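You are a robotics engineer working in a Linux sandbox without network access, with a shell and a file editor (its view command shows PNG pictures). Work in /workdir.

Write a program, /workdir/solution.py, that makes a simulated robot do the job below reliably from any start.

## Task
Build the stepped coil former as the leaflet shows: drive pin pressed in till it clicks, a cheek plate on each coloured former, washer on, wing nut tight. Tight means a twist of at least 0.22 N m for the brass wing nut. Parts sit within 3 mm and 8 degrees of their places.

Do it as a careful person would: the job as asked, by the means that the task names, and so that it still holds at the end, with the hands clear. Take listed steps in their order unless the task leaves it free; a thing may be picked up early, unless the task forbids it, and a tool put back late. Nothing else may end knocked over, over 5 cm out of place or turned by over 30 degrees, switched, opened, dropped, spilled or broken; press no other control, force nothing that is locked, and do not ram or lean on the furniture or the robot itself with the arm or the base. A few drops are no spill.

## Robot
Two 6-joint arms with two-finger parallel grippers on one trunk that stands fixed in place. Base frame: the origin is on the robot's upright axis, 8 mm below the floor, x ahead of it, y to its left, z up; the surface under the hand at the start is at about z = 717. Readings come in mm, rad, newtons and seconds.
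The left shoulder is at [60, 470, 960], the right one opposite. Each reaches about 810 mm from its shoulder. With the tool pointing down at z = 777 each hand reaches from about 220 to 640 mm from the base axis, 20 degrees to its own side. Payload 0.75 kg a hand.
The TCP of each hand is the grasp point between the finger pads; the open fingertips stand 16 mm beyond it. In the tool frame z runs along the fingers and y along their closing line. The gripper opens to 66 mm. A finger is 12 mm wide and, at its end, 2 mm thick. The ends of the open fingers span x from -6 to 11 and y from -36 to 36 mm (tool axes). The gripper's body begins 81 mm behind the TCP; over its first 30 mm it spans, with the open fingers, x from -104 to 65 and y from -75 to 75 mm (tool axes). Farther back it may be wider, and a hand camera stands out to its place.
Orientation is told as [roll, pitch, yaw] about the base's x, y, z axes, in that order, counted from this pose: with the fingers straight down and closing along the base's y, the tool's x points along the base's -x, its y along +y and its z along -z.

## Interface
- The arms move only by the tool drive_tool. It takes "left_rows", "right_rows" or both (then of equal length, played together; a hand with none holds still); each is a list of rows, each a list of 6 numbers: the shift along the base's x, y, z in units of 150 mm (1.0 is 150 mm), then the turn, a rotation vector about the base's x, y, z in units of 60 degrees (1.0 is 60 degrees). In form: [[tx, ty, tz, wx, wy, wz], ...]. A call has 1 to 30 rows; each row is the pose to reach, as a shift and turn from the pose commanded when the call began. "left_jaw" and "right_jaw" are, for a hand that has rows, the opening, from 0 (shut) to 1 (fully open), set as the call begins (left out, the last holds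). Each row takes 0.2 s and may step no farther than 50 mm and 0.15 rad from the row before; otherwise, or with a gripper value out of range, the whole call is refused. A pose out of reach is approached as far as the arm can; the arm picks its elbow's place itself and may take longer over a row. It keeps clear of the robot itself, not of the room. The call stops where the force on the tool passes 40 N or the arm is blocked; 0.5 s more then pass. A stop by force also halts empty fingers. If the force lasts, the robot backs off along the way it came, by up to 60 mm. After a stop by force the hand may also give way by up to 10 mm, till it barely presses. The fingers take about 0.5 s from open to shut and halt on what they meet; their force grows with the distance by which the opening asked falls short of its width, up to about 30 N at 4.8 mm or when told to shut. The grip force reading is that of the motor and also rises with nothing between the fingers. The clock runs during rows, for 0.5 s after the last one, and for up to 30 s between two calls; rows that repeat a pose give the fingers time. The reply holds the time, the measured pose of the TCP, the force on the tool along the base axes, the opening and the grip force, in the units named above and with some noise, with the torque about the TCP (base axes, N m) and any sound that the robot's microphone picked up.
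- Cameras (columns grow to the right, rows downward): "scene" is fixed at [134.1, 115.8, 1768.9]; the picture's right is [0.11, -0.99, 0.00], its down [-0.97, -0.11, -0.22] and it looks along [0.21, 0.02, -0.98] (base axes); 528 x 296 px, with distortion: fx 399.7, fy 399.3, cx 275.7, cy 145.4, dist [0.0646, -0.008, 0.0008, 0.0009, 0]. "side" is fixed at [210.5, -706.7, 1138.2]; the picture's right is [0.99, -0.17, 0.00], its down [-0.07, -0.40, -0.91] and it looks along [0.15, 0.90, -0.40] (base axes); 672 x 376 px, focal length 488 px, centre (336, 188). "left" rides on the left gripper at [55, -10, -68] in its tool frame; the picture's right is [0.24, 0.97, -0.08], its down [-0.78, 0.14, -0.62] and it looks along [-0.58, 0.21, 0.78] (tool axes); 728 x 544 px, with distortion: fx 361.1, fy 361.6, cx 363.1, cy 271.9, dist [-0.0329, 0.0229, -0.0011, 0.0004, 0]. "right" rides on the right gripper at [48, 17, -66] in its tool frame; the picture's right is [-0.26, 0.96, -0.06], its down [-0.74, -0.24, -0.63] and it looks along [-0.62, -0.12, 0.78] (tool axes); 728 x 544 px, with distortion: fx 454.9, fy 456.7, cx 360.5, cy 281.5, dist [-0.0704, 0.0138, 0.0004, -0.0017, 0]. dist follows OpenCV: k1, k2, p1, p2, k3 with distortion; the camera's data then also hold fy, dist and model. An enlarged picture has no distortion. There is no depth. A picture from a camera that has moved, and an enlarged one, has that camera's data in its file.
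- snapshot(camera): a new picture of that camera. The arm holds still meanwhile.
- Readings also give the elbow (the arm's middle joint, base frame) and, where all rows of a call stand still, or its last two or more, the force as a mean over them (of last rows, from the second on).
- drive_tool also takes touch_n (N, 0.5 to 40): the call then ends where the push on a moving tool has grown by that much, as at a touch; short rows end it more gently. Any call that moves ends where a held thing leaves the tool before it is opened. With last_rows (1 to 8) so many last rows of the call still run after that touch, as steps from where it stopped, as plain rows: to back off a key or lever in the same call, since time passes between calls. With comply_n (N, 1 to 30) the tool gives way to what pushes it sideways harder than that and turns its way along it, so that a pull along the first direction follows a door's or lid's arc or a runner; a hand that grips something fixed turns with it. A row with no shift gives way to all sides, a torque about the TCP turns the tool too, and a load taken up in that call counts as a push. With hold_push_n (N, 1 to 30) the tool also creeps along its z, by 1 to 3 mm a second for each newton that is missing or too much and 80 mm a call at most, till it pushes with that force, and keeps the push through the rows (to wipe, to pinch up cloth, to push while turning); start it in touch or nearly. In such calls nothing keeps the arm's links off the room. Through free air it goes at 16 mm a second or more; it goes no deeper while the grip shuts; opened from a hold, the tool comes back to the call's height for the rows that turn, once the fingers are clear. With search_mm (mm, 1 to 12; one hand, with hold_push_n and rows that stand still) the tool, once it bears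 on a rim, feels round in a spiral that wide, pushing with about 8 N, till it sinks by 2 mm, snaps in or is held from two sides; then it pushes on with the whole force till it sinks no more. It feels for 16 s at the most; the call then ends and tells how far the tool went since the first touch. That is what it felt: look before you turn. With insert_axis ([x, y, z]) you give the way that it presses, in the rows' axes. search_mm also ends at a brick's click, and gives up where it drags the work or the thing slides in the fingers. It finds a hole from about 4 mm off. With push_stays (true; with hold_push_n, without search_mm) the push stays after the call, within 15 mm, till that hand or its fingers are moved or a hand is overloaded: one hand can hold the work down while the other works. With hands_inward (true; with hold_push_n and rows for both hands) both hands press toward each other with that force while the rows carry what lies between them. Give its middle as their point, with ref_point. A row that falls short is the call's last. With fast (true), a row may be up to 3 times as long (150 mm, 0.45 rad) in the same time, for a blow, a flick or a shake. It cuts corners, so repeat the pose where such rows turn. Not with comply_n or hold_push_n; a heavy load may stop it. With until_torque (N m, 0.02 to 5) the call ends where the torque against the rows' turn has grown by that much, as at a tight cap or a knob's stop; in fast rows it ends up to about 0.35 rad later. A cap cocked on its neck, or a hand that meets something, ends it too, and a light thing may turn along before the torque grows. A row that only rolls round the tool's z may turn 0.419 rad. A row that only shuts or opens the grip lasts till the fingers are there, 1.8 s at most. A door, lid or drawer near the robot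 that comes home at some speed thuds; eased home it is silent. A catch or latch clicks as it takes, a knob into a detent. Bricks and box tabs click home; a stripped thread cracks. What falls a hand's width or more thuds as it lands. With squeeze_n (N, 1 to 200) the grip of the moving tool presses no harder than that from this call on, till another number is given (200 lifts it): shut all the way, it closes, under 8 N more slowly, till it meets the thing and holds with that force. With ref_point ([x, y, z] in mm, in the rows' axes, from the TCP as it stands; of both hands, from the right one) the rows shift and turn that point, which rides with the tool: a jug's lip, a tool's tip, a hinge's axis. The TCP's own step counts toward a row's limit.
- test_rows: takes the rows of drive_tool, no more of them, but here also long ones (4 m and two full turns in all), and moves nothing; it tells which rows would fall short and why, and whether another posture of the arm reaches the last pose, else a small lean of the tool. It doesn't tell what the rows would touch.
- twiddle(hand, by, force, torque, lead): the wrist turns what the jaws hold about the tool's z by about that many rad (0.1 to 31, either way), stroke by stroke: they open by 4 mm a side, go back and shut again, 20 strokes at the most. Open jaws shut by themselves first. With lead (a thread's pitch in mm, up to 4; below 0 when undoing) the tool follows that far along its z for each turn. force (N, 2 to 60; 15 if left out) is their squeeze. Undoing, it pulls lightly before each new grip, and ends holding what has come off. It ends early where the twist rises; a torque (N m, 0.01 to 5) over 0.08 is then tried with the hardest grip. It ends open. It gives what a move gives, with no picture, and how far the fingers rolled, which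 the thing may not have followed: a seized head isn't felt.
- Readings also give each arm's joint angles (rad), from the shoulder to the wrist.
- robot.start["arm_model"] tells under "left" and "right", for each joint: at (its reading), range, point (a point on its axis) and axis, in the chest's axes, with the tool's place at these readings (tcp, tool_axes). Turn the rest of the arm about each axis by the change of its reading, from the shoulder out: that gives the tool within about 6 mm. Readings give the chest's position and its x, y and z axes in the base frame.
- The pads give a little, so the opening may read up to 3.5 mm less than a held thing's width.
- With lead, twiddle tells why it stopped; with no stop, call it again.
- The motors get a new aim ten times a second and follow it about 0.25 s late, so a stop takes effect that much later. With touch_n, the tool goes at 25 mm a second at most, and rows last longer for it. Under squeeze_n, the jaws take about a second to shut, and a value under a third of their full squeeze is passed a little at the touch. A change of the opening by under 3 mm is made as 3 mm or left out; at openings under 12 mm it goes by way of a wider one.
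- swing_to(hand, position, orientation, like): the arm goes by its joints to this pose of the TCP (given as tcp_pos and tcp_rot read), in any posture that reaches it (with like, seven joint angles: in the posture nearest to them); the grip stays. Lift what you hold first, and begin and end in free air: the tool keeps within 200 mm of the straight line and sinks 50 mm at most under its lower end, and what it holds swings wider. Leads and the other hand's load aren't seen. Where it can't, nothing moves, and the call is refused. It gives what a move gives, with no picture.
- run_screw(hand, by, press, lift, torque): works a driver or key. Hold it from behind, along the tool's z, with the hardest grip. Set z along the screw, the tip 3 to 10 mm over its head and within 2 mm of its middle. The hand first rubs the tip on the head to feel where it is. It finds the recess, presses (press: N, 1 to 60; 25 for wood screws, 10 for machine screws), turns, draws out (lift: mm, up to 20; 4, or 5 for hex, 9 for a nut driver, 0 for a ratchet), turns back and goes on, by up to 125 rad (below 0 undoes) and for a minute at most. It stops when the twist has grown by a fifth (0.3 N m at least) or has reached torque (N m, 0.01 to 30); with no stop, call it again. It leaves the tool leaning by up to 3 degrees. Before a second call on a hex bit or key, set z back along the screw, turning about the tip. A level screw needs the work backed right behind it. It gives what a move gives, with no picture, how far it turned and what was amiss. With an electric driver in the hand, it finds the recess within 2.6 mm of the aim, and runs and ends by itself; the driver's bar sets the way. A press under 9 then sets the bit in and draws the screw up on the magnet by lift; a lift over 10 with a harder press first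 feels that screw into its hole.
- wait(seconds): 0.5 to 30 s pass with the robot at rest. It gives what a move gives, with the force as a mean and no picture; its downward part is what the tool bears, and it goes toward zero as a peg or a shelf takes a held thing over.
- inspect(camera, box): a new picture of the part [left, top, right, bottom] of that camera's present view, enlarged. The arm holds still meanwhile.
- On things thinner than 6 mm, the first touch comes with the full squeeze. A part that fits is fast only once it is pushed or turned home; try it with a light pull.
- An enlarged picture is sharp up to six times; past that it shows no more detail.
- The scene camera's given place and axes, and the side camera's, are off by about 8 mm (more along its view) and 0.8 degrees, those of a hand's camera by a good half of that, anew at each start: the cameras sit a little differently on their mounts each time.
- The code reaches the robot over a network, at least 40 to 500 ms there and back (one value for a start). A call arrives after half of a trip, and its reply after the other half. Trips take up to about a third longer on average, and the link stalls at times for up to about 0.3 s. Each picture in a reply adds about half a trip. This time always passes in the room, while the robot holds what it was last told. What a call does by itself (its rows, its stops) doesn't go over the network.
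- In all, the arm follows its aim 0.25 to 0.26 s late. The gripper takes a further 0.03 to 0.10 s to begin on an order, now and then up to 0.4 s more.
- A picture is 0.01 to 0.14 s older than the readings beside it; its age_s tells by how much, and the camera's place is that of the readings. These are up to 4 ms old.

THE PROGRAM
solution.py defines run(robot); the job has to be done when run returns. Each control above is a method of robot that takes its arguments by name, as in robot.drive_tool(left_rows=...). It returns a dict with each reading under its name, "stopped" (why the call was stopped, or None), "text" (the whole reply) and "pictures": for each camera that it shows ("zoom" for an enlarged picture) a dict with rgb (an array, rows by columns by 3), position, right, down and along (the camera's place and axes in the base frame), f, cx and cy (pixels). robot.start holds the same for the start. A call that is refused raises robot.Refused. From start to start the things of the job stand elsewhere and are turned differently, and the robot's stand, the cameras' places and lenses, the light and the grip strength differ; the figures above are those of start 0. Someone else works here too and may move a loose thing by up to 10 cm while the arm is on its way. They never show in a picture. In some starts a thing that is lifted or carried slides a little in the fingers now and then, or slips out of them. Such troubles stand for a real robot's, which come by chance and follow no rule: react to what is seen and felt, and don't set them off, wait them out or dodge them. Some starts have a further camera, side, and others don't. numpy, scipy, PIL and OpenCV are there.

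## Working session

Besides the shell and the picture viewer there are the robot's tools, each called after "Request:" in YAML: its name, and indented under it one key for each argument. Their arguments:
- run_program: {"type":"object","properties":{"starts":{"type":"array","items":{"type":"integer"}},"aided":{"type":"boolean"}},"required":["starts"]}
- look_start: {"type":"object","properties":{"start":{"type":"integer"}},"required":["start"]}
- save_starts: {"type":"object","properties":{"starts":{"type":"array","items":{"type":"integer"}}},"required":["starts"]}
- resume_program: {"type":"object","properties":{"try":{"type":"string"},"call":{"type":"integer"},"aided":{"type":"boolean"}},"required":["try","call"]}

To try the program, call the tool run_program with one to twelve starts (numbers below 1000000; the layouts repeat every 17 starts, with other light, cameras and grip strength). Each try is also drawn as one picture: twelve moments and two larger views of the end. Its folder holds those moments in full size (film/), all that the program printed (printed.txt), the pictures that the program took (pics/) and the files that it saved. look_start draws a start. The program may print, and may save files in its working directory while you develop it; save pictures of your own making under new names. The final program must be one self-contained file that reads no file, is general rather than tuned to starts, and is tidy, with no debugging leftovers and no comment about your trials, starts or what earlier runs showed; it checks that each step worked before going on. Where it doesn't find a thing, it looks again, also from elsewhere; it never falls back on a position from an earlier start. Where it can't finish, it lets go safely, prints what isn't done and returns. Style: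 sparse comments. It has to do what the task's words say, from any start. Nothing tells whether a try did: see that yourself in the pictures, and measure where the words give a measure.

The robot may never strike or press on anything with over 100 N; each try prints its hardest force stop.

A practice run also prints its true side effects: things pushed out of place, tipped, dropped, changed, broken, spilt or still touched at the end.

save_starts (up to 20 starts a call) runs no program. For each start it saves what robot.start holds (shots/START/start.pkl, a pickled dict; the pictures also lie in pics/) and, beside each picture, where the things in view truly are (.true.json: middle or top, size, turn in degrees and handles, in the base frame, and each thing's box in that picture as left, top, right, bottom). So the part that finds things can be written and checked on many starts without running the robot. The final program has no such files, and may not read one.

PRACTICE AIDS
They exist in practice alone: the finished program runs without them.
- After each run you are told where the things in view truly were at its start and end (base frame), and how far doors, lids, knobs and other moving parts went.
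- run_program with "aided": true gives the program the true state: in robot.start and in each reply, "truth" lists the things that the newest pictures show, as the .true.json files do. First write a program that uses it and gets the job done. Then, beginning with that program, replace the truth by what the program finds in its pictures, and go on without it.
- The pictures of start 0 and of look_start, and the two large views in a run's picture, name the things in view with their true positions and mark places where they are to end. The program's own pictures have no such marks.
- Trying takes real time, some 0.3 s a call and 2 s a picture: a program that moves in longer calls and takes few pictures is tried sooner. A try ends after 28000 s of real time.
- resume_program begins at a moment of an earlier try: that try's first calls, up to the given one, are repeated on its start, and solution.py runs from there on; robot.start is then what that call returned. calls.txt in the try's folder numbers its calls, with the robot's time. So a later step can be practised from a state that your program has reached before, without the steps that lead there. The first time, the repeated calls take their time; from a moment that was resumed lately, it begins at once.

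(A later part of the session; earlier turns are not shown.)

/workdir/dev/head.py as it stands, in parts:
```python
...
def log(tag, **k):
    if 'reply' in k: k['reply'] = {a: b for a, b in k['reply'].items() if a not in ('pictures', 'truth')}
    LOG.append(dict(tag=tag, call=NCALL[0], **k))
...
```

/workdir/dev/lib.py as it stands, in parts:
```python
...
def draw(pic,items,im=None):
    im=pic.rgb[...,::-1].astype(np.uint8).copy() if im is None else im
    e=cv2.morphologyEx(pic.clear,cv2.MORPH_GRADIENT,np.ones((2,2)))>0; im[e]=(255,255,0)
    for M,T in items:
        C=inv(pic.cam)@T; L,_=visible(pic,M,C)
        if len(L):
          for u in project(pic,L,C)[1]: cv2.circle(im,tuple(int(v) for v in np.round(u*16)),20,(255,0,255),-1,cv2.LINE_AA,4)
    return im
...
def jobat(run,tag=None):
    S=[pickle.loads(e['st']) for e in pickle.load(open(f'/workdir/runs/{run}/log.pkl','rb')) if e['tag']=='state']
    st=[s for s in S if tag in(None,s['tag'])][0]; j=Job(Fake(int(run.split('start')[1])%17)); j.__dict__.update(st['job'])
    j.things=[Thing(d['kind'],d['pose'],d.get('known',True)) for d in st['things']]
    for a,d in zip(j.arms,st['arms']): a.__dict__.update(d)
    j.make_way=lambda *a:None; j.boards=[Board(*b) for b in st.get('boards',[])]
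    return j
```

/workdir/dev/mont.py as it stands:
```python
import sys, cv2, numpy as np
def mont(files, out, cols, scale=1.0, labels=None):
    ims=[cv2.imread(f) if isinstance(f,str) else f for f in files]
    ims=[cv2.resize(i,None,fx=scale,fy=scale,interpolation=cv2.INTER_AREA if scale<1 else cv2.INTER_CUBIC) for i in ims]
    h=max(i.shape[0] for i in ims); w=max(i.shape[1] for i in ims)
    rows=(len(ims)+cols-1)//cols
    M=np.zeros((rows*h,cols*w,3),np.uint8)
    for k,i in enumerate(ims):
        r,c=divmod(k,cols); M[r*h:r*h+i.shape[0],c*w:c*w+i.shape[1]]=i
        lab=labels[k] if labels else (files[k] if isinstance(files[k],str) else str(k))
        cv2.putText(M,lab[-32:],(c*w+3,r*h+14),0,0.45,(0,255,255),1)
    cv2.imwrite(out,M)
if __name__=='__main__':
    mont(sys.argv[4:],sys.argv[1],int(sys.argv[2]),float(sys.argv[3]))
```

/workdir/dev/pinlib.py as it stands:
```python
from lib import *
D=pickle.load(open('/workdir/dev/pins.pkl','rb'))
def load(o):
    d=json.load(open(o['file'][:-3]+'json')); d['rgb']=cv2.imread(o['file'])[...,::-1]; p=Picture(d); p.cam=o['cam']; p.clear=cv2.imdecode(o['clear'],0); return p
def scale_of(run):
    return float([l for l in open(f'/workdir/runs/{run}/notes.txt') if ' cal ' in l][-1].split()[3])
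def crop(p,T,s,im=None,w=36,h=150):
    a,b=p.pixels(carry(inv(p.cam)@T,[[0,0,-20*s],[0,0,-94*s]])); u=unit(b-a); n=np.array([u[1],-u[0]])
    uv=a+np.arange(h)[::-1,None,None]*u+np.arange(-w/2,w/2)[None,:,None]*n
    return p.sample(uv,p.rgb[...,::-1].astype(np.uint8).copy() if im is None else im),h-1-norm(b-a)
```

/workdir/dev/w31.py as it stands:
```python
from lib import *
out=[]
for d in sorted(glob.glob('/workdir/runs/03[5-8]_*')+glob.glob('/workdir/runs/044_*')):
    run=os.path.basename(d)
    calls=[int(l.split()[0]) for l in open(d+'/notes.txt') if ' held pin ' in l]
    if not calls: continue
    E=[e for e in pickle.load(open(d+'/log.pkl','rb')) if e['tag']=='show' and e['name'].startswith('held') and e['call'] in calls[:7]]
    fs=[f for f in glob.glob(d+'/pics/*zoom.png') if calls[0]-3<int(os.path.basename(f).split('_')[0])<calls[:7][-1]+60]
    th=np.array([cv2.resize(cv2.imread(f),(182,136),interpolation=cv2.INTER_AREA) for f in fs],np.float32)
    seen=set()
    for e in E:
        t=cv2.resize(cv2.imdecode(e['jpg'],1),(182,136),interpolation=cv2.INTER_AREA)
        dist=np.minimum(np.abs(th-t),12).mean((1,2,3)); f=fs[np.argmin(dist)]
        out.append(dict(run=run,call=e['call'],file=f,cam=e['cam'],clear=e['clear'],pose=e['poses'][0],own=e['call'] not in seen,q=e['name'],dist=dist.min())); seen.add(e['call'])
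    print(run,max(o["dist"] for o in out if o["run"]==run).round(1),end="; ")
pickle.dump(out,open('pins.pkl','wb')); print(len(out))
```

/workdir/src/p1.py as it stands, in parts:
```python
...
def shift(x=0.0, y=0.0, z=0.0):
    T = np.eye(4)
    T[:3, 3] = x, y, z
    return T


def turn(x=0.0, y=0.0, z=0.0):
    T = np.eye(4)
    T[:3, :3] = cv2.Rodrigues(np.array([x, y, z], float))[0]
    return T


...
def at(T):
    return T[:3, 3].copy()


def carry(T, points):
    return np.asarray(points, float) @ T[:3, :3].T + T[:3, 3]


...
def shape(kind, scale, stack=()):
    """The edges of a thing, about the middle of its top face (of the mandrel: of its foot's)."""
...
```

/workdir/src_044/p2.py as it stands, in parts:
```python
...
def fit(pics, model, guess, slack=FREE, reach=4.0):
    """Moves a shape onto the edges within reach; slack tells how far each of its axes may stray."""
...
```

Request:
run_program:
  starts: [33,23,28,30,31,25,24,2]
  aided: true

```text
start 33: the program ran to its end; ended at 511 s after 219 calls; force stops 0; side effects: none; picture: runs/045_start33/film.png
truly, at the start (base frame, mm): mandrel foot middle [384.0, 43.0, 766.0], turned -73.0 degrees; white former middle [347.0, -109.0, 718.0], turned -38.0 degrees; brown cheek plate middle [399.0, 389.0, 722.0], turned 1.0 degrees; blue former middle [269.0, -145.0, 718.0], turned 168.0 degrees; brown cheek plate middle [400.0, 298.0, 722.0], turned 1.0 degrees; green former middle [275.0, -228.0, 718.0], turned 94.0 degrees; brown cheek plate middle [401.0, 207.0, 722.0], turned 1.0 degrees; yellow former middle [412.0, -292.0, 718.0], turned 169.0 degrees; brown cheek plate middle [273.0, 389.0, 722.0], turned -2.0 degrees; red former middle [401.0, -193.0, 718.0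], turned 72.0 degrees; brown cheek plate middle [281.0, 293.0, 722.0], turned 9.0 degrees; wide washer middle [278.0, 205.0, 722.0], turned 86.0 degrees; drive pin middle [322.0, -284.0, 758.0], turned 36.0 degrees; brass wing nut middle [295.0, -330.0, 723.0], turned 132.0 degrees; former board middle [336.0, -213.0, 719.0], turned -87.0 degrees; cheek board middle [339.0, 297.0, 712.0], turned -89.0 degrees
truly, at the end (base frame, mm): mandrel foot middle [318.0, 12.0, 766.0], turned -75.0 degrees; white former middle [347.0, -109.0, 718.0], turned -38.0 degrees; brown cheek plate middle [399.0, 389.0, 722.0], turned 1.0 degrees; blue former middle [269.0, -145.0, 718.0], turned 168.0 degrees; brown cheek plate middle [400.0, 298.0, 722.0], turned 1.0 degrees; green former middle [275.0, -228.0, 718.0], turned 94.0 degrees; brown cheek plate middle [401.0, 207.0, 722.0], turned 1.0 degrees; yellow former middle [412.0, -292.0, 718.0], turned 169.0 degrees; brown cheek plate middle [273.0, 389.0, 722.0], turned -2.0 degrees; red former middle [401.0, -193.0, 718.0], turned 72.0 degrees; brown cheek plate middle [281.0, 293.0, 722.0], turned 9.0 degrees; wide washer middle [278.0, 205.0, 722.0], turned 86.0 degrees; drive pin middle [323.0, -7.0, 766.0], turned 117.0 degrees; brass wing nut middle [295.0, -330.0, 723.0], turned 132.0 degrees; cheek board middle [339.0, 297.0, 712.0], turned -89.0 degrees; former board middle [336.0, -213.0, 719.0], turned -87.0 degrees
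DONE

start 23: the program ran to its end; ended at 422 s after 160 calls; force stops 0; side effects: none; picture: runs/045_start23/film.png
truly, at the start (base frame, mm): mandrel foot middle [357.0, 19.0, 771.0], turned -92.0 degrees; white former middle [299.0, -100.0, 724.0], turned 89.0 degrees; brown cheek plate middle [360.0, 350.0, 728.0], turned -1.0 degrees; blue former middle [382.0, -117.0, 724.0], turned -115.0 degrees; brown cheek plate middle [358.0, 256.0, 728.0], turned -1.0 degrees; green former middle [258.0, -235.0, 724.0], turned -119.0 degrees; brown cheek plate middle [357.0, 162.0, 728.0], turned -1.0 degrees; yellow former middle [267.0, -380.0, 721.0], turned -90.0 degrees; brown cheek plate middle [240.0, 349.0, 728.0], turned -14.0 degrees; red former middle [341.0, -245.0, 724.0], turned -161.0 degrees; brown cheek plate middle [240.0, 261.0, 728.0], turned 175.0 degrees; wide washer middle [236.0, 163.0, 727.0], turned -92.0 degrees; drive pin middle [235.0, -319.0, 764.0], turned 154.0 degrees; brass wing nut middle [352.0, -182.0, 729.0], turned -27.0 degrees; former board middle [302.0, -231.0, 725.0], turned -98.0 degrees; cotton thread middle [687.0, -273.0, 710.0]
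truly, at the end (base frame, mm): mandrel foot middle [357.0, 19.0, 771.0], turned -92.0 degrees; white former middle [299.0, -100.0, 724.0], turned 89.0 degrees; brown cheek plate middle [360.0, 350.0, 728.0], turned -1.0 degrees; blue former middle [382.0, -117.0, 724.0], turned -115.0 degrees; brown cheek plate middle [358.0, 256.0, 728.0], turned -1.0 degrees; green former middle [258.0, -235.0, 724.0], turned -119.0 degrees; brown cheek plate middle [357.0, 162.0, 728.0], turned -1.0 degrees; yellow former middle [267.0, -380.0, 721.0], turned -90.0 degrees; brown cheek plate middle [240.0, 349.0, 728.0], turned -14.0 degrees; red former middle [341.0, -245.0, 724.0], turned -161.0 degrees; brown cheek plate middle [240.0, 261.0, 728.0], turned 175.0 degrees; wide washer middle [236.0, 163.0, 727.0], turned -92.0 degrees; drive pin middle [357.0, 0.0, 772.0], turned 169.0 degrees; brass wing nut middle [352.0, -182.0, 729.0], turned -27.0 degrees; cheek board middle [298.0, 257.0, 718.0], turned -91.0 degrees; former board middle [302.0, -231.0, 725.0], turned -98.0 degrees
DONE

start 28: the program ran to its end; ended at 422 s after 163 calls; force stops 0; side effects: none; picture: runs/045_start28/film.png
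truly, at the start (base frame, mm): mandrel foot middle [448.0, 113.0, 778.0], turned -85.0 degrees; white former middle [321.0, -18.0, 731.0], turned -37.0 degrees; brown cheek plate middle [452.0, 461.0, 735.0], turned -9.0 degrees; blue former middle [296.0, -71.0, 731.0], turned 150.0 degrees; brown cheek plate middle [437.0, 367.0, 735.0], turned -9.0 degrees; green former middle [417.0, -15.0, 731.0], turned 150.0 degrees; brown cheek plate middle [423.0, 273.0, 735.0], turned -9.0 degrees; yellow former middle [419.0, -82.0, 731.0], turned 113.0 degrees; brown cheek plate middle [330.0, 479.0, 735.0], turned -9.0 degrees; red former middle [326.0, -250.0, 728.0], turned -72.0 degrees; brown cheek plate middle [315.0, 385.0, 735.0], turned -9.0 degrees; wide washer middle [301.0, 291.0, 734.0], turned -101.0 degrees; drive pin middle [283.0, -191.0, 771.0], turned -14.0 degrees; brass wing nut middle [332.0, -137.0, 736.0], turned -143.0 degrees; former board middle [350.0, -103.0, 732.0], turned -104.0 degrees; cheek board middle [376.0, 376.0, 725.0], turned -99.0 degrees
truly, at the end (base frame, mm): mandrel foot middle [341.0, 125.0, 778.0], turned -68.0 degrees; white former middle [321.0, -18.0, 731.0], turned -37.0 degrees; brown cheek plate middle [452.0, 461.0, 735.0], turned -9.0 degrees; blue former middle [296.0, -71.0, 731.0], turned 150.0 degrees; brown cheek plate middle [437.0, 367.0, 735.0], turned -9.0 degrees; green former middle [417.0, -15.0, 731.0], turned 150.0 degrees; brown cheek plate middle [423.0, 273.0, 735.0], turned -9.0 degrees; yellow former middle [419.0, -82.0, 731.0], turned 113.0 degrees; brown cheek plate middle [330.0, 479.0, 735.0], turned -9.0 degrees; red former middle [326.0, -250.0, 728.0], turned -72.0 degrees; brown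 cheek plate middle [315.0, 385.0, 735.0], turned -9.0 degrees; wide washer middle [301.0, 291.0, 734.0], turned -101.0 degrees; drive pin middle [348.0, 108.0, 779.0], turned -134.0 degrees; brass wing nut middle [332.0, -137.0, 736.0], turned -143.0 degrees; cheek board middle [376.0, 376.0, 725.0], turned -99.0 degrees; copper wire middle [654.0, 510.0, 726.0]
DONE

start 30: the program ran to its end; ended at 377 s after 157 calls; force stops 0; side effects: none; picture: runs/045_start30/film.png
truly, at the start (base frame, mm): mandrel foot middle [371.0, 163.0, 775.0], turned 122.0 degrees; white former middle [327.0, 18.0, 728.0], turned -153.0 degrees; brown cheek plate middle [339.0, 535.0, 732.0], turned 5.0 degrees; blue former middle [449.0, 24.0, 728.0], turned -180.0 degrees; brown cheek plate middle [346.0, 450.0, 732.0], turned 5.0 degrees; green former middle [399.0, -210.0, 725.0], turned -161.0 degrees; brown cheek plate middle [353.0, 366.0, 732.0], turned 5.0 degrees; yellow former middle [412.0, -137.0, 728.0], turned 107.0 degrees; brown cheek plate middle [224.0, 527.0, 732.0], turned 12.0 degrees; red former middle [410.0, -78.0, 728.0], turned 179.0 degrees; brown cheek plate middle [231.0, 440.0, 732.0], turned -10.0 degrees; wide washer middle [233.0, 356.0, 732.0], turned -95.0 degrees; drive pin middle [339.0, -171.0, 768.0], turned -96.0 degrees; brass wing nut middle [330.0, -66.0, 733.0], turned 79.0 degrees; former board middle [373.0, -61.0, 729.0], turned -91.0 degrees; cheek board middle [286.0, 446.0, 723.0], turned -85.0 degrees
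truly, at the end (base frame, mm): mandrel foot middle [288.0, 147.0, 775.0], turned 153.0 degrees; white former middle [327.0, 18.0, 728.0], turned -153.0 degrees; brown cheek plate middle [339.0, 535.0, 732.0], turned 5.0 degrees; blue former middle [449.0, 24.0, 728.0], turned -180.0 degrees; brown cheek plate middle [346.0, 450.0, 732.0], turned 5.0 degrees; green former middle [399.0, -210.0, 725.0], turned -161.0 degrees; brown cheek plate middle [353.0, 366.0, 732.0], turned 5.0 degrees; yellow former middle [412.0, -137.0, 728.0], turned 107.0 degrees; brown cheek plate middle [224.0, 527.0, 732.0], turned 12.0 degrees; red former middle [410.0, -78.0, 728.0], turned 179.0 degrees; brown cheek plate middle [231.0, 440.0, 732.0], turned -10.0 degrees; wide washer middle [233.0, 356.0, 732.0], turned -95.0 degrees; drive pin middle [271.0, 155.0, 776.0], turned 52.0 degrees; brass wing nut middle [330.0, -66.0, 733.0], turned 79.0 degrees; cheek board middle [286.0, 446.0, 723.0], turned -85.0 degrees; copper wire middle [584.0, 590.0, 723.0]
DONE

start 31: the program ran to its end; ended at 381 s after 159 calls; force stops 0; side effects: none; picture: runs/045_start31/film.png
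truly, at the start (base frame, mm): mandrel foot middle [340.0, 129.0, 762.0], turned 4.0 degrees; white former middle [361.0, -6.0, 716.0], turned 139.0 degrees; brown cheek plate middle [357.0, 494.0, 721.0], turned 2.0 degrees; blue former middle [260.0, -25.0, 716.0], turned 55.0 degrees; brown cheek plate middle [360.0, 405.0, 721.0], turned 2.0 degrees; green former middle [287.0, -240.0, 714.0], turned 81.0 degrees; brown cheek plate middle [364.0, 317.0, 721.0], turned 2.0 degrees; yellow former middle [356.0, -238.0, 709.0], turned -175.0 degrees; brown cheek plate middle [241.0, 489.0, 721.0], turned -18.0 degrees; red former middle [346.0, -72.0, 716.0], turned -171.0 degrees; brown cheek plate middle [241.0, 402.0, 721.0], turned 167.0 degrees; wide washer middle [243.0, 312.0, 720.0], turned 73.0 degrees; drive pin middle [293.0, -194.0, 754.0], turned -105.0 degrees; brass wing nut middle [236.0, -196.0, 721.0], turned 82.0 degrees; former board middle [319.0, -97.0, 717.0], turned -88.0 degrees; coil former leaflet middle [667.0, 119.0, 837.0], turned -88.0 degrees
truly, at the end (base frame, mm): mandrel foot middle [295.0, 89.0, 762.0], turned -4.0 degrees; white former middle [361.0, -6.0, 716.0], turned 139.0 degrees; brown cheek plate middle [357.0, 494.0, 721.0], turned 2.0 degrees; blue former middle [260.0, -25.0, 716.0], turned 55.0 degrees; brown cheek plate middle [360.0, 405.0, 721.0], turned 2.0 degrees; green former middle [287.0, -240.0, 714.0], turned 81.0 degrees; brown cheek plate middle [364.0, 317.0, 721.0], turned 2.0 degrees; yellow former middle [356.0, -238.0, 709.0], turned -175.0 degrees; brown cheek plate middle [241.0, 489.0, 721.0], turned -18.0 degrees; red former middle [346.0, -72.0, 716.0], turned -171.0 degrees; brown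 cheek plate middle [241.0, 402.0, 721.0], turned 167.0 degrees; wide washer middle [243.0, 312.0, 720.0], turned 73.0 degrees; drive pin middle [313.0, 88.0, 762.0], turned -179.0 degrees; brass wing nut middle [236.0, -196.0, 721.0], turned 82.0 degrees; cheek board middle [300.0, 403.0, 711.0], turned -88.0 degrees; copper wire middle [570.0, 544.0, 712.0]
DONE

start 25: the program ran to its end; ended at 409 s after 150 calls; force stops 0; side effects: none; picture: runs/045_start25/film.png
truly, at the start (base frame, mm): mandrel foot middle [358.0, 235.0, 772.0], turned -12.0 degrees; white former middle [390.0, 89.0, 725.0], turned 101.0 degrees; brown cheek plate middle [366.0, 571.0, 729.0], turned 5.0 degrees; blue former middle [313.0, 36.0, 725.0], turned -178.0 degrees; brown cheek plate middle [373.0, 477.0, 729.0], turned 5.0 degrees; green former middle [336.0, -38.0, 725.0], turned -143.0 degrees; brown cheek plate middle [381.0, 383.0, 729.0], turned 5.0 degrees; yellow former middle [417.0, -12.0, 725.0], turned -31.0 degrees; brown cheek plate middle [251.0, 565.0, 729.0], turned 13.0 degrees; red former middle [363.0, -147.0, 725.0], turned -12.0 degrees; brown cheek plate middle [255.0, 465.0, 729.0], turned 11.0 degrees; wide washer middle [264.0, 374.0, 728.0], turned -87.0 degrees; drive pin middle [364.0, -115.0, 765.0], turned 65.0 degrees; brass wing nut middle [309.0, -102.0, 730.0], turned -75.0 degrees; former board middle [385.0, -28.0, 726.0], turned -85.0 degrees; cheek board middle [315.0, 473.0, 719.0], turned -85.0 degrees
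truly, at the end (base frame, mm): mandrel foot middle [284.0, 202.0, 772.0], turned -17.0 degrees; white former middle [390.0, 89.0, 725.0], turned 101.0 degrees; brown cheek plate middle [366.0, 571.0, 729.0], turned 5.0 degrees; blue former middle [313.0, 36.0, 725.0], turned -178.0 degrees; brown cheek plate middle [373.0, 477.0, 729.0], turned 5.0 degrees; green former middle [336.0, -38.0, 725.0], turned -143.0 degrees; brown cheek plate middle [381.0, 383.0, 729.0], turned 5.0 degrees; yellow former middle [417.0, -12.0, 725.0], turned -31.0 degrees; brown cheek plate middle [251.0, 565.0, 729.0], turned 13.0 degrees; red former middle [363.0, -147.0, 725.0], turned -12.0 degrees; brown cheek plate middle [255.0, 465.0, 729.0], turned 11.0 degrees; wide washer middle [264.0, 374.0, 728.0], turned -87.0 degrees; drive pin middle [303.0, 196.0, 773.0], turned -131.0 degrees; brass wing nut middle [309.0, -102.0, 730.0], turned -75.0 degrees; cheek board middle [315.0, 473.0, 719.0], turned -85.0 degrees; copper wire middle [583.0, 628.0, 720.0]
DONE

start 24: the program ran to its end; ended at 423 s after 165 calls; force stops 0; side effects: none; picture: runs/045_start24/film.png
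truly, at the start (base frame, mm): mandrel foot middle [488.0, 38.0, 772.0], turned 30.0 degrees; white former middle [425.0, -136.0, 724.0], turned 170.0 degrees; brown cheek plate middle [466.0, 355.0, 730.0], turned -5.0 degrees; blue former middle [304.0, -89.0, 724.0], turned -37.0 degrees; brown cheek plate middle [458.0, 266.0, 730.0], turned -5.0 degrees; green former middle [323.0, -362.0, 716.0], turned 171.0 degrees; brown cheek plate middle [450.0, 177.0, 730.0], turned -5.0 degrees; yellow former middle [337.0, -225.0, 724.0], turned -152.0 degrees; brown cheek plate middle [349.0, 362.0, 730.0], turned 155.0 degrees; red former middle [422.0, -223.0, 724.0], turned 113.0 degrees; brown cheek plate middle [337.0, 280.0, 730.0], turned 174.0 degrees; wide washer middle [329.0, 188.0, 729.0], turned 114.0 degrees; drive pin middle [333.0, -263.0, 764.0], turned -62.0 degrees; brass wing nut middle [251.0, -279.0, 729.0], turned -67.0 degrees; former board middle [357.0, -197.0, 725.0], turned -95.0 degrees; cheek board middle [399.0, 272.0, 719.0], turned -95.0 degrees
truly, at the end (base frame, mm): mandrel foot middle [337.0, 13.0, 772.0], turned 70.0 degrees; white former middle [425.0, -136.0, 724.0], turned 170.0 degrees; brown cheek plate middle [466.0, 355.0, 730.0], turned -5.0 degrees; blue former middle [304.0, -89.0, 724.0], turned -37.0 degrees; brown cheek plate middle [458.0, 266.0, 730.0], turned -5.0 degrees; green former middle [323.0, -362.0, 716.0], turned 171.0 degrees; brown cheek plate middle [450.0, 177.0, 730.0], turned -5.0 degrees; yellow former middle [337.0, -225.0, 724.0], turned -152.0 degrees; brown cheek plate middle [349.0, 362.0, 730.0], turned 155.0 degrees; red former middle [422.0, -223.0, 724.0], turned 113.0 degrees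; brown cheek plate middle [337.0, 280.0, 730.0], turned 174.0 degrees; wide washer middle [329.0, 188.0, 729.0], turned 114.0 degrees; drive pin middle [344.0, 32.0, 772.0], turned -10.0 degrees; brass wing nut middle [251.0, -279.0, 729.0], turned -67.0 degrees; cheek board middle [399.0, 272.0, 719.0], turned -95.0 degrees; former board middle [357.0, -197.0, 725.0], turned -95.0 degrees
DONE

start 2: the program ran to its end; ended at 895 s after 401 calls; force stops 0; side effects: none; picture: runs/045_start2/film.png
truly, at the start (base frame, mm): mandrel foot middle [431.0, 135.0, 766.0], turned -161.0 degrees; white former middle [309.0, -35.0, 721.0], turned -101.0 degrees; brown cheek plate middle [435.0, 495.0, 726.0], turned -8.0 degrees; blue former middle [425.0, -35.0, 721.0], turned 23.0 degrees; brown cheek plate middle [423.0, 411.0, 726.0], turned -8.0 degrees; green former middle [322.0, -131.0, 721.0], turned 87.0 degrees; brown cheek plate middle [411.0, 327.0, 726.0], turned -8.0 degrees; yellow former middle [360.0, -225.0, 721.0], turned -3.0 degrees; brown cheek plate middle [317.0, 515.0, 726.0], turned -5.0 degrees; red former middle [379.0, -111.0, 721.0], turned -122.0 degrees; brown cheek plate middle [304.0, 431.0, 726.0], turned 157.0 degrees; wide washer middle [293.0, 342.0, 726.0], turned -89.0 degrees; drive pin middle [308.0, -202.0, 759.0], turned 127.0 degrees; brass wing nut middle [280.0, -209.0, 725.0], turned 79.0 degrees; former board middle [344.0, -108.0, 722.0], turned -97.0 degrees; cheek board middle [365.0, 419.0, 716.0], turned -98.0 degrees
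truly, at the end (base frame, mm): mandrel foot middle [352.0, 89.0, 766.0], turned -175.0 degrees; white former middle [309.0, -35.0, 721.0], turned -101.0 degrees; brown cheek plate middle [435.0, 495.0, 726.0], turned -8.0 degrees; blue former middle [425.0, -35.0, 721.0], turned 23.0 degrees; brown cheek plate middle [423.0, 411.0, 726.0], turned -8.0 degrees; green former middle [322.0, -131.0, 721.0], turned 87.0 degrees; brown cheek plate middle [411.0, 327.0, 726.0], turned -8.0 degrees; yellow former middle [360.0, -225.0, 721.0], turned -3.0 degrees; brown cheek plate middle [317.0, 515.0, 726.0], turned -5.0 degrees; red former middle [379.0, -111.0, 721.0], turned -122.0 degrees; brown cheek plate middle [304.0, 431.0, 726.0], turned 157.0 degrees; wide washer middle [293.0, 342.0, 726.0], turned -89.0 degrees; drive pin middle [334.0, 87.0, 766.0], turned -81.0 degrees; brass wing nut middle [280.0, -209.0, 725.0], turned 79.0 degrees; cheek board middle [365.0, 419.0, 716.0], turned -98.0 degrees; copper wire middle [665.0, 484.0, 716.0]
DONE
```

```bash
cd /workdir && for d in runs/045_*; do echo "== $(basename $d)"; grep -E "TRY pin|held pin|TROUBLE|plan pin|FOUND.*pin" $d/notes.txt | sed 's/  */ /g' | cut -c1-90 | head -$([ $d = runs/045_start2 ] && echo 40 || echo 14); done
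```

```text
== 045_start2
51 TROUBLE the mandrel is not where it was
66 FOUND pin [ 307.12 -202.26 804.64] 0.0 0.758
100 plan pin 2.735 right tilt -0.5 19.578 0 10
112 held pin 0.825 0.377 [ 0.08 0.07 -0. -0.36 -1.95 0. ] w 4.3
117 held pin 0.844 0.421 [ 1.98 0.22 0. -1.56 -3.09 0. ] w 4.3
122 held pin 0.718 0.731 [-2.05 -0.23 -2.65 0.45 5.48 0.11] w 4.3
131 TRY pin 0 [-0.93 -0.29 2.09] [2.12 0.22 0.52] [2.1 2.5 8.5]
135 held pin 0.75 0.731 [ 0.04 -0.1 -1.33 -0.07 1.17 -0. ] w 4.3
140 TRY pin 1 [ 0.08 -0.09 2.45] [ 0.85 -0.35 -0.64] [-0.7 -1.6 7.4]
144 held pin 0.73 0.729 [ 0.46 0.88 -2.07 -0.99 0.04 0. ] w 4.3
153 TRY pin 2 [0.14 0.68 2.22] [-0.28 0.44 -1.07] [0.8 2.2 7.5]
157 held pin 0.664 0.729 [-0.08 0.15 -1.92 -0.68 -1.34 -0.1 ] w 4.3
168 TRY pin 3 [-0.22 1.2 1.76] [ 1.4 1.5 -1.61] [-0.9 -1.6 13. ]
172 held pin 0.741 0.731 [ 0.34 0.14 -1.23 0.21 1.18 0. ] w 4.3
183 TRY pin 4 [-0.5 0.12 2.92] [-0.32 0.68 -2.38] [-1.1 0.3 12. ]
187 held pin 0.713 0.729 [ 0.15 0.09 -1.22 -0.12 -0.07 0. ] w 4.3
198 TRY pin 5 [0.51 0.37 2.28] [ 1.24 -0.04 -2.52] [-2.4 -4.9 12.3]
202 held pin 0.664 0.729 [-0.34 -0.12 -0.34 0.01 -1.34 -0. ] w 4.3
212 TRY pin 6 [-0.85 0.14 2.97] [ 1.5 0.99 -2.71] [-1.1 -2. 12.6]
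216 held pin 0.775 0.769 [ 0.05 0.08 -6.52 -0.06 1.3 0.11] w 4.3
227 TRY pin 7 [ 0.14 -1.61 2.49] [ 0.87 -0.85 -3.3 ] [ 0.8 1.4 13.2]
231 held pin 0.702 0.722 [ 0.01 -0.09 0.13 0.2 0.54 -0. ] w 4.3
241 TRY pin 8 [0.41 0.37 3.12] [ 1.59 1. -3.15] [ 0.1 -0.6 12.9]
242 TROUBLE the drive pin does not go into its hole
252 held pin 0.95 0.377 [-1.78 -0.88 -0.02 2.11 -4.15 -0.07] w 4.3
257 held pin 0.771 0.453 [ 0.71 -0.36 0.02 -0.58 -4.62 -0.04] w 4.3
262 held pin 0.703 0.701 [ 0.87 0.16 1.37 -0.06 9.5 0.2 ] w 4.3
273 TRY pin 0 [-0.21 -1.03 1.55] [ 0.66 0.82 -3.63] [-2.1 -1.8 13.2]
277 held pin 0.725 0.694 [-0.14 -0.07 1.86 0.34 2.2 0.04] w 4.3
288 TRY pin 1 [-1.83 -0.92 1.04] [ 1.28 -0.24 -3.9 ] [-0.8 -2. 11.8]
292 held pin 0.738 0.694 [ 0.01 -0.1 1.89 0.03 2.69 0.04] w 4.3
303 TRY pin 2 [ 0.83 -1.23 3.13] [ 0.66 -0.01 -4.07] [ 0.1 1.6 11.4]
307 held pin 0.81 0.694 [ 0.48 0.06 2.08 -0.11 3.36 0.04] w 4.3
317 TRY pin 3 [0.64 0.95 3.23] [ 3.14 1.8 -4.47] [-2.3 -1.7 12.2]
321 held pin 0.87 0.676 [0.56 0.15 4.18 1.23 4.13 0.04] w 4.3
335 held pin 0.969 0.63 [-0.13 -0.12 11.99 0.04 -1.28 0. ] w 4.3
335 TRY pin 4 [-1. -1. 3.3] [ 0.4 -0.27 -13.24] [ 1. 0.9 -0.6]
== 045_start23
53 FOUND pin [ 222.89 -331.75 809.51] 0.0 0.78
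54 plan pin 0.627 right tilt -0.0 19.873 0 10
56 TROUBLE the drive pin is not where it was
70 FOUND pin [ 226.84 -318.61 810.62] 0.001 0.871
71 plan pin 0.573 right tilt -0.0 19.873 0 10
82 held pin 0.829 0.66 [ 1.89 0.33 -0. -0.42 1.58 -0. ] w 4.4
86 held pin 0.886 0.66 [-2.3 -0.56 -0. 0.14 -1.5 -0.01] w 4.4
91 held pin 0.729 0.685 [-1.01 0.29 1.82 0.01 -0.29 -0. ] w 4.4
105 held pin 0.912 0.651 [-0.77 0.08 8.63 -0.17 -1.82 -0.01] w 4.8
105 TRY pin 0 [-1.99 0.24 -1.19] [ 0.86 -0.01 -10.05] [0.9 2.1 0.4]
== 045_start24
88 plan pin 3.582 right tilt -0.0 19.888 0 10
98 held pin 0.986 0.667 [-0.22 0.25 0. -0.13 -0.58 0. ] w 4.5
102 held pin 0.972 0.67 [ 0.69 -0.23 -0. 0.06 0.47 -0. ] w 4.5
107 held pin 0.918 0.71 [-0.03 0.01 -1.39 -0.01 -0.36 -0.01] w 4.5
118 held pin 0.662 0.664 [-0.44 -0.12 5.46 -0.28 -0.6 0. ] w 4.5
118 TRY pin 0 [-0.52 0.16 2.91] [-1.23 -0.6 -7.77] [4.8 5.4 1.4]
== 045_start25
48 plan pin 2.629 left tilt -0.5 19.808 0 10
60 held pin 0.697 0.84 [ 1.08 0.27 -0.12 -1.29 3.67 0.03] w 4.2
65 held pin 0.864 0.83 [-0.31 0.11 0.11 1.01 -4.4 -0.03] w 4.6
70 held pin 0.821 0.84 [-4.32 -0.65 2.08 0.41 -1.99 0.01] w 4.6
82 held pin 0.879 0.84 [ 4.44 0.38 9.39 -0.07 3.72 -0.01] w 4.6
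82 TRY pin 0 [ 0.24 -0.33 2.58] [ -1.27 0.05 -10.24] [0.4 0.9 0.2]
== 045_start28
80 plan pin 2.61 right tilt -0.5 19.81 0 10
93 held pin 0.966 0.551 [-0.23 -0.11 0. -0.07 0.09 -0. ] w 4.2
98 held pin 0.811 0.495 [-0.21 -0.03 0.09 0.33 2.1 -0.02] w 4.2
104 held pin 0.913 0.704 [-1.82 0.25 -0.12 -0.36 -3.22 0.01] w 4.2
114 held pin 0.947 0.738 [ 1.47 -0.17 8.24 0.05 0.62 0.01] w 4.2
114 TRY pin 0 [ 0.14 -0.18 3.18] [-0.36 -0.22 -9.54] [-0.4 -3.3 -1.3]
== 045_start30
79 plan pin 3.411 right tilt -0.63 19.783 0 10
93 held pin 0.761 0.822 [ 1.88 -0.03 0.01 -0.04 1.49 0. ] w 4.3
98 held pin 0.818 0.822 [ 1.33 -0.42 2.47 -0.82 -6.23 -0.02] w 4.3
103 held pin 0.72 0.83 [-4.54 0.24 1.23 0.87 4.69 0.02] w 4.3
113 held pin 0.87 0.85 [ 0.6 0.48 8.12 -0.35 0.39 0. ] w 4.3
113 TRY pin 0 [0.28 0.44 2.97] [-0.22 0.18 -9.48] [-0.6 -2.2 0. ]
== 045_start31
75 plan pin 3.172 right tilt -0.5 19.547 0 10
88 held pin 0.894 0.439 [ 0.2 -0.22 -0. 0.08 -0.56 -0. ] w 4.0
92 held pin 1.0 0.421 [ 0.32 -0.05 -0. 0.01 0.84 -0. ] w 4.0
98 held pin 0.861 0.713 [-1.37 0.14 1.48 0. -0.28 0. ] w 4.0
110 held pin 0.879 0.664 [0.3 0.02 8.06 0.03 0.45 0. ] w 4.2
110 TRY pin 0 [-0.24 -0.19 3.43] [ 0.43 0.15 -8.67] [ 0.7 0.4 -0.9]
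== 045_start33
52 TROUBLE the mandrel is not where it was
68 FOUND pin [ 322.39 -283.62 804.69] 0.0 0.742
103 plan pin 0.407 right tilt -0.0 19.903 0 10
115 held pin 1.0 0.733 [ 0.09 -0.19 -0. -0.16 -0.22 0. ] w 4.3
119 held pin 0.974 0.733 [-0.06 0.06 -0. -0.03 -0.08 0.01] w 4.3
125 held pin 0.907 0.733 [-0.53 0.07 0.85 0. -0.16 0.01] w 4.3
134 TRY pin 0 [-1.88 0.44 2.48] [ 3.25 -0.35 -0.98] [0.9 3.8 9.3]
138 held pin 0.895 0.755 [0.31 0.08 1.44 0.06 2.74 0. ] w 4.6
152 held pin 0.901 0.708 [ 0.32 -0.05 9.2 -0.13 -0.47 0.02] w 4.6
152 TRY pin 1 [ 0.78 -0.66 3.74] [ 0.52 -0.19 -10.15] [-0.3 -1.3 -1.2]
```

```bash
cd /workdir && grep -E " cal |witness|refresh mandrel|refresh pin|at grip|FOUND mandrel" runs/045_start2/notes.txt | sed 's/  */ /g' | cut -c1-110 | awk '$1>44' | head -34; cd dev; python3 - <<'E'
import pickle,cv2
from mont import mont
L=[e for e in pickle.load(open('/workdir/runs/045_start2/log.pkl','rb')) if e['tag']=='show' and e['call'] in(117,135,321)]
mont([cv2.imdecode(e['jpg'],1) for e in L],'/workdir/v/m1.png',2,1,[f"{e['call']} {e['name']}" for e in L])
E
```

```text
45 cal 22 0.929 [0.1 0.12 0.32 0.15 0.23 0.08]
45 cal 25 0.929 [0.1 0.1 0.34 0.15 0.23 0.07]
45 cal 28 0.929 [0.1 0.12 0.34 0.23 0.22 0.05]
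45 cal 30 0.929 [0.1 0.1 0.31 0.27 0.22 0.07]
45 cal 35 0.93 [0.14 0.13 0.41 0.17 0.21 0.08]
45 cal 38 0.93 [0.14 0.12 0.38 0.18 0.2 0.08]
45 cal 41 0.93 [0.13 0.11 0.35 0.21 0.21 0.08]
45 cal 44 0.93 [0.14 0.12 0.37 0.23 0.19 0.09]
45 cal 47 0.929 [0.14 0.13 0.43 0.29 0.18 0.09]
45 cal 48 0.929 [0.14 0.13 0.4 0.32 0.18 0.09]
45 cal 59 0.93 [0.16 0.14 0.46 0.27 0.19 0.08]
51 refresh mandrel 0.126 0.902 [ 0.87 0.44 0.17 -0.01 0.01 2.08]
59 FOUND mandrel [488.23 87.6 735.44] 0.002 0.91
71 refresh mandrel 0.974 0.764 [ 0.07 -0.18 1.09 -0.04 0.01 -0.04]
73 refresh mandrel 0.969 0.843 [ 0.01 -0. -0.15 -0.04 0.01 -0.06]
78 at grip [ 0.85 -0.23 0.98]
98 FOUND mandrel [351.16 88.73 735.56] 0.001 0.96
103 refresh pin 0.824 0.425 [ 0.16 1.28 -0.31 0. 0. -0.06]
105 refresh pin 0.81 0.625 [-0.12 -0.46 -1.07 0.01 0.02 -0.06]
108 at grip [-0.65 -1.08 0.78]
117 refresh mandrel 0.858 0.744 [-0.21 -0.67 0.01 -0.01 -0.08 0.11]
121 witness 0.902 1.0 [ 0.55 0.47 -0.3 -0.03 -0.02 0.02] -0.135
134 witness 0.897 1.0 [ 0.54 0.47 -0.28 -0.02 -0.01 -0.01] -0.138
143 witness 0.911 1.0 [ 0.45 0.47 -0.26 -0.02 -0.02 -0.02] -0.143
156 witness 0.902 1.0 [ 0.46 0.47 -0.31 -0.06 -0.02 -0.03] -0.165
171 witness 0.897 1.0 [ 0.51 0.44 -0.32 -0.05 -0.02 -0.03] -0.162
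186 witness 0.897 1.0 [ 0.53 0.44 -0.33 -0.03 -0.03 -0. ] -0.18
201 witness 0.897 1.0 [ 0.52 0.51 -0.22 -0.04 -0.01 -0.01] -0.164
215 witness 0.893 1.0 [ 0.52 0.49 -0.2 -0.04 -0.01 -0.03] -0.175
230 witness 0.893 1.0 [ 0.42 0.5 -0.28 -0.04 -0.01 -0.01] -0.185
251 FOUND mandrel [351.13 88.59 735.69] 0.001 0.965
257 refresh mandrel 0.837 0.735 [-0.35 -0.52 -0.21 -0.03 -0.09 0.14]
261 witness 0.907 1.0 [ 0.7 0.53 0.25 0.02 -0.04 0.01] -0.105
276 witness 0.888 1.0 [ 0.77 0.46 0.15 -0.01 -0.04 -0.01] -0.151
```

View /workdir/v/m1.png

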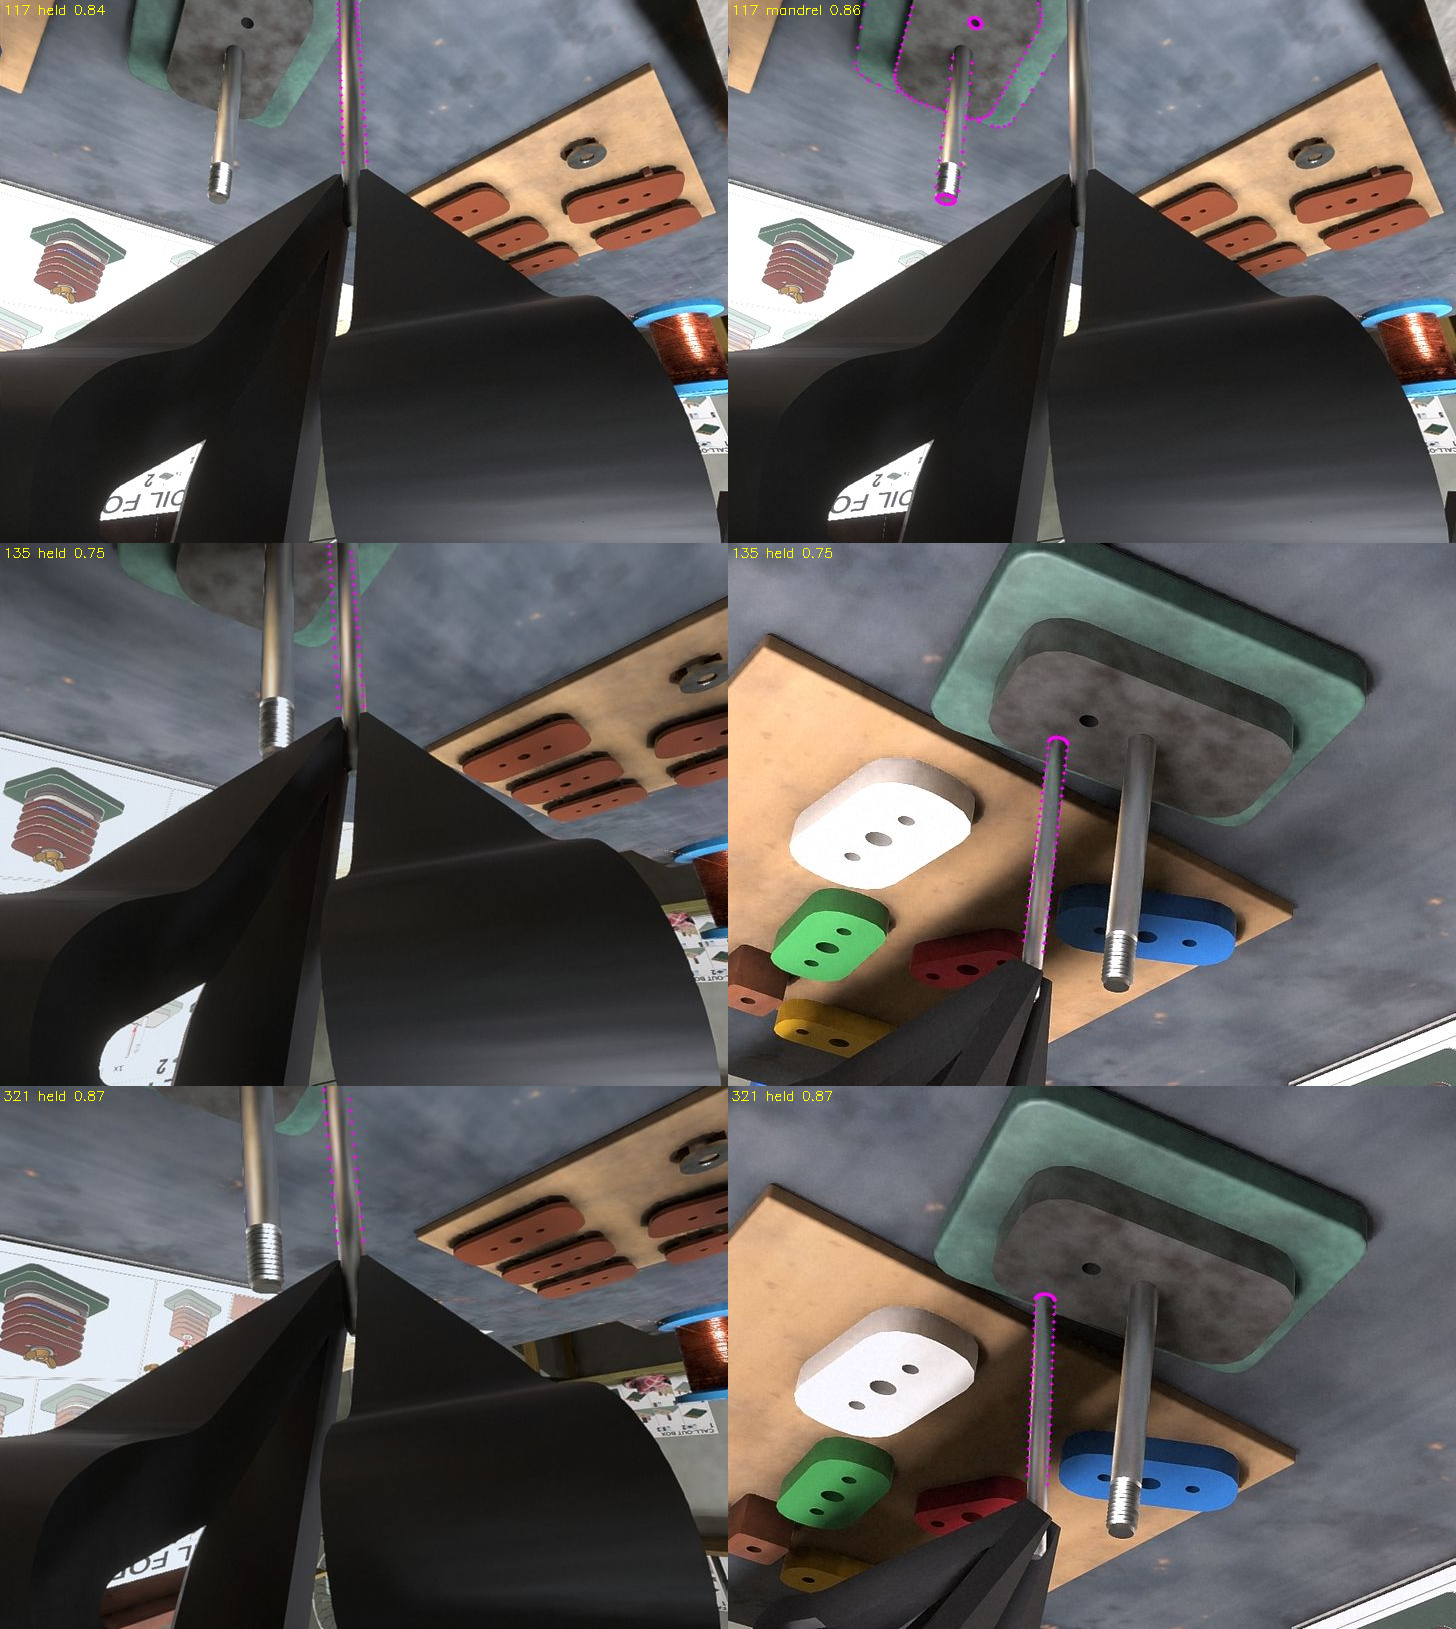

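```bash
cd /workdir/dev && sed -e "s#glob.glob('/workdir/runs/03\[5-8\]_\*')+glob.glob('/workdir/runs/044_\*')#glob.glob('/workdir/runs/045_*')#; s/calls\[:7\]/calls/g; s/pins.pkl/pins45.pkl/" w31.py > w31b.py && timeout 500 python3 w31b.py && cat > w36.py <<'E'
from w34 import *
D=pickle.load(open('pins45.pkl','rb')); run=sys.argv[1]; s=scale_of(run); M=shape('held pin',s)
L=pickle.load(open(f'/workdir/runs/{run}/log.pkl','rb')); ims=[]
mount=jobat(run).arms[1].mount
for w in [o for o in D if o['run']==run and not o['own']]:
    o=[o for o in D if o['run']==run and o['own'] and o['call']==w['call']][0]; a,b=load(o),load(w); T=o['pose']
    man=[e for e in L if e['tag']=='show' and e['name'].startswith('mandrel') and e['call']<=o['call']][-1]['poses'][0]
    out=[]
    for p in (a,b):
        q0=fit([p],M,T,[1e-4]*6,.5).quality
        f=max((fit([p],M,T@shift(x,y)@turn(y=t),(1.5,1.5,2,.03,.05,.01),1.5) for x in(0,1,-1) for y in (0,) for t in (0,.015,-.015)),key=lambda f:f.quality)
        out+=[round(q0,2),round(f.quality,2),(carry(inv(T)@f.pose,[0,0,-94*s])+[0,0,94*s]).round(1)]
    g=fit([a],shape('mandrel',s),man,(3,3,.3,.001,.001,.001),3)
    hand=a.cam@inv(mount)
    print(o['call'],*out,'| post',round(g.quality,2),(T[:3,:3].T@(at(g.pose)-at(man))).round(1),'y',carry(inv(hand)@T,[[0,0,-10],[0,0,-94*s]])[:,1])
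    if o['call'] in (135,157,202,292):
        c,_=crop(b,T,s,draw(b,[(M,T)]),50,250); ims+= [cv2.resize(c,None,fx=3,fy=3),cv2.resize(crop(b,T,s,None,50,250)[0],None,fx=3,fy=3)]
if ims: mont(ims,'/workdir/v/m1.png',8,1)
E
timeout 300 python3 w36.py 045_start2
```

```text
045_start2 1.0; 045_start23 0.9; 045_start24 0.9; 045_start25 0.9; 045_start28 0.9; 045_start30 1.0; 045_start31 0.8; 045_start33 0.9; 78
122 0.42 0.47 [-3.4  0.8  0. ] 0.86 0.87 [0.  0.1 0.1] | post 0.76 [0.4 0.  0.2] y [-0.27 -2.2 ]
135 0.49 0.53 [ 3.2 -0.7  0. ] 0.87 0.91 [0.4 0.7 0.7] | post 0.83 [ 0.2 -0.1  0.1] y [-0.37 -2.4 ]
144 0.41 0.57 [-2.8  0.2  0. ] 0.86 0.86 [0.3 0.6 0.6] | post 0.87 [ 0.1 -0.2  0.1] y [ 0.32 -3.05]
157 0.47 0.51 [ 0.6 -0.3  0. ] 0.77 0.78 [0.2 0.4 0.3] | post 0.88 [ 0.4 -0.2  0. ] y [ 0.35 -3.93]
172 0.49 0.53 [ 3.2 -0.4  0. ] 0.87 0.87 [0.3 0.5 0.5] | post 0.85 [ 0.2 -0.2  0. ] y [ 0.57 -3.44]
187 0.43 0.47 [ 2.  -0.4  0. ] 0.85 0.85 [0.3 0.6 0.5] | post 0.84 [0.2 0.  0. ] y [ 0.63 -3.53]
202 0.32 0.4 [ 5.1 -0.4  0.1] 0.85 0.86 [0.4 0.7 0.6] | post 0.91 [ 0.4 -0.1  0. ] y [ 0.56 -3.59]
216 0.54 0.53 [ 3.2 -0.5  0. ] 0.89 0.88 [0.5 0.9 0.8] | post 0.8 [ 0.3 -0.4  0. ] y [ 0.3  -3.93]
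231 0.47 0.58 [ 1.3 -0.2  0. ] 0.81 0.81 [0.3 0.7 0.6] | post 0.8 [ 0.3 -0.3  0. ] y [ 0.61 -3.35]
262 0.33 0.46 [ 1.4 -0.3  0. ] 0.86 0.86 [0.1 0.2 0.3] | post 0.8 [0.3 0.1 0.3] y [-0.19 -2.16]
277 0.38 0.44 [-0.2  0.2  0. ] 0.88 0.88 [0.2 0.5 0.5] | post 0.79 [ 0.6 -0.3  0.1] y [-0.19 -1.72]
292 0.47 0.53 [ 3.2 -0.6  0. ] 0.85 0.87 [0.2 0.4 0.4] | post 0.84 [ 0.5 -0.4  0.2] y [-0.29 -1.78]
307 0.47 0.5 [-0.8  0.2  0. ] 0.96 0.93 [0.2 0.5 0.5] | post 0.83 [ 0.2 -0.5  0.2] y [-0.24 -1.9 ]
321 0.63 0.67 [-0.  0. -0.] 0.95 0.95 [0.1 0.3 0.3] | post 0.82 [ 0.4 -0.4  0.1] y [0.17 0.16]
335 0.9 0.89 [-1.   0.2 -0. ] 1.0 1.0 [-0. -0.  0.] | post 0.71 [ 0.2 -0.2  0.2] y [0.05 0.11]
```

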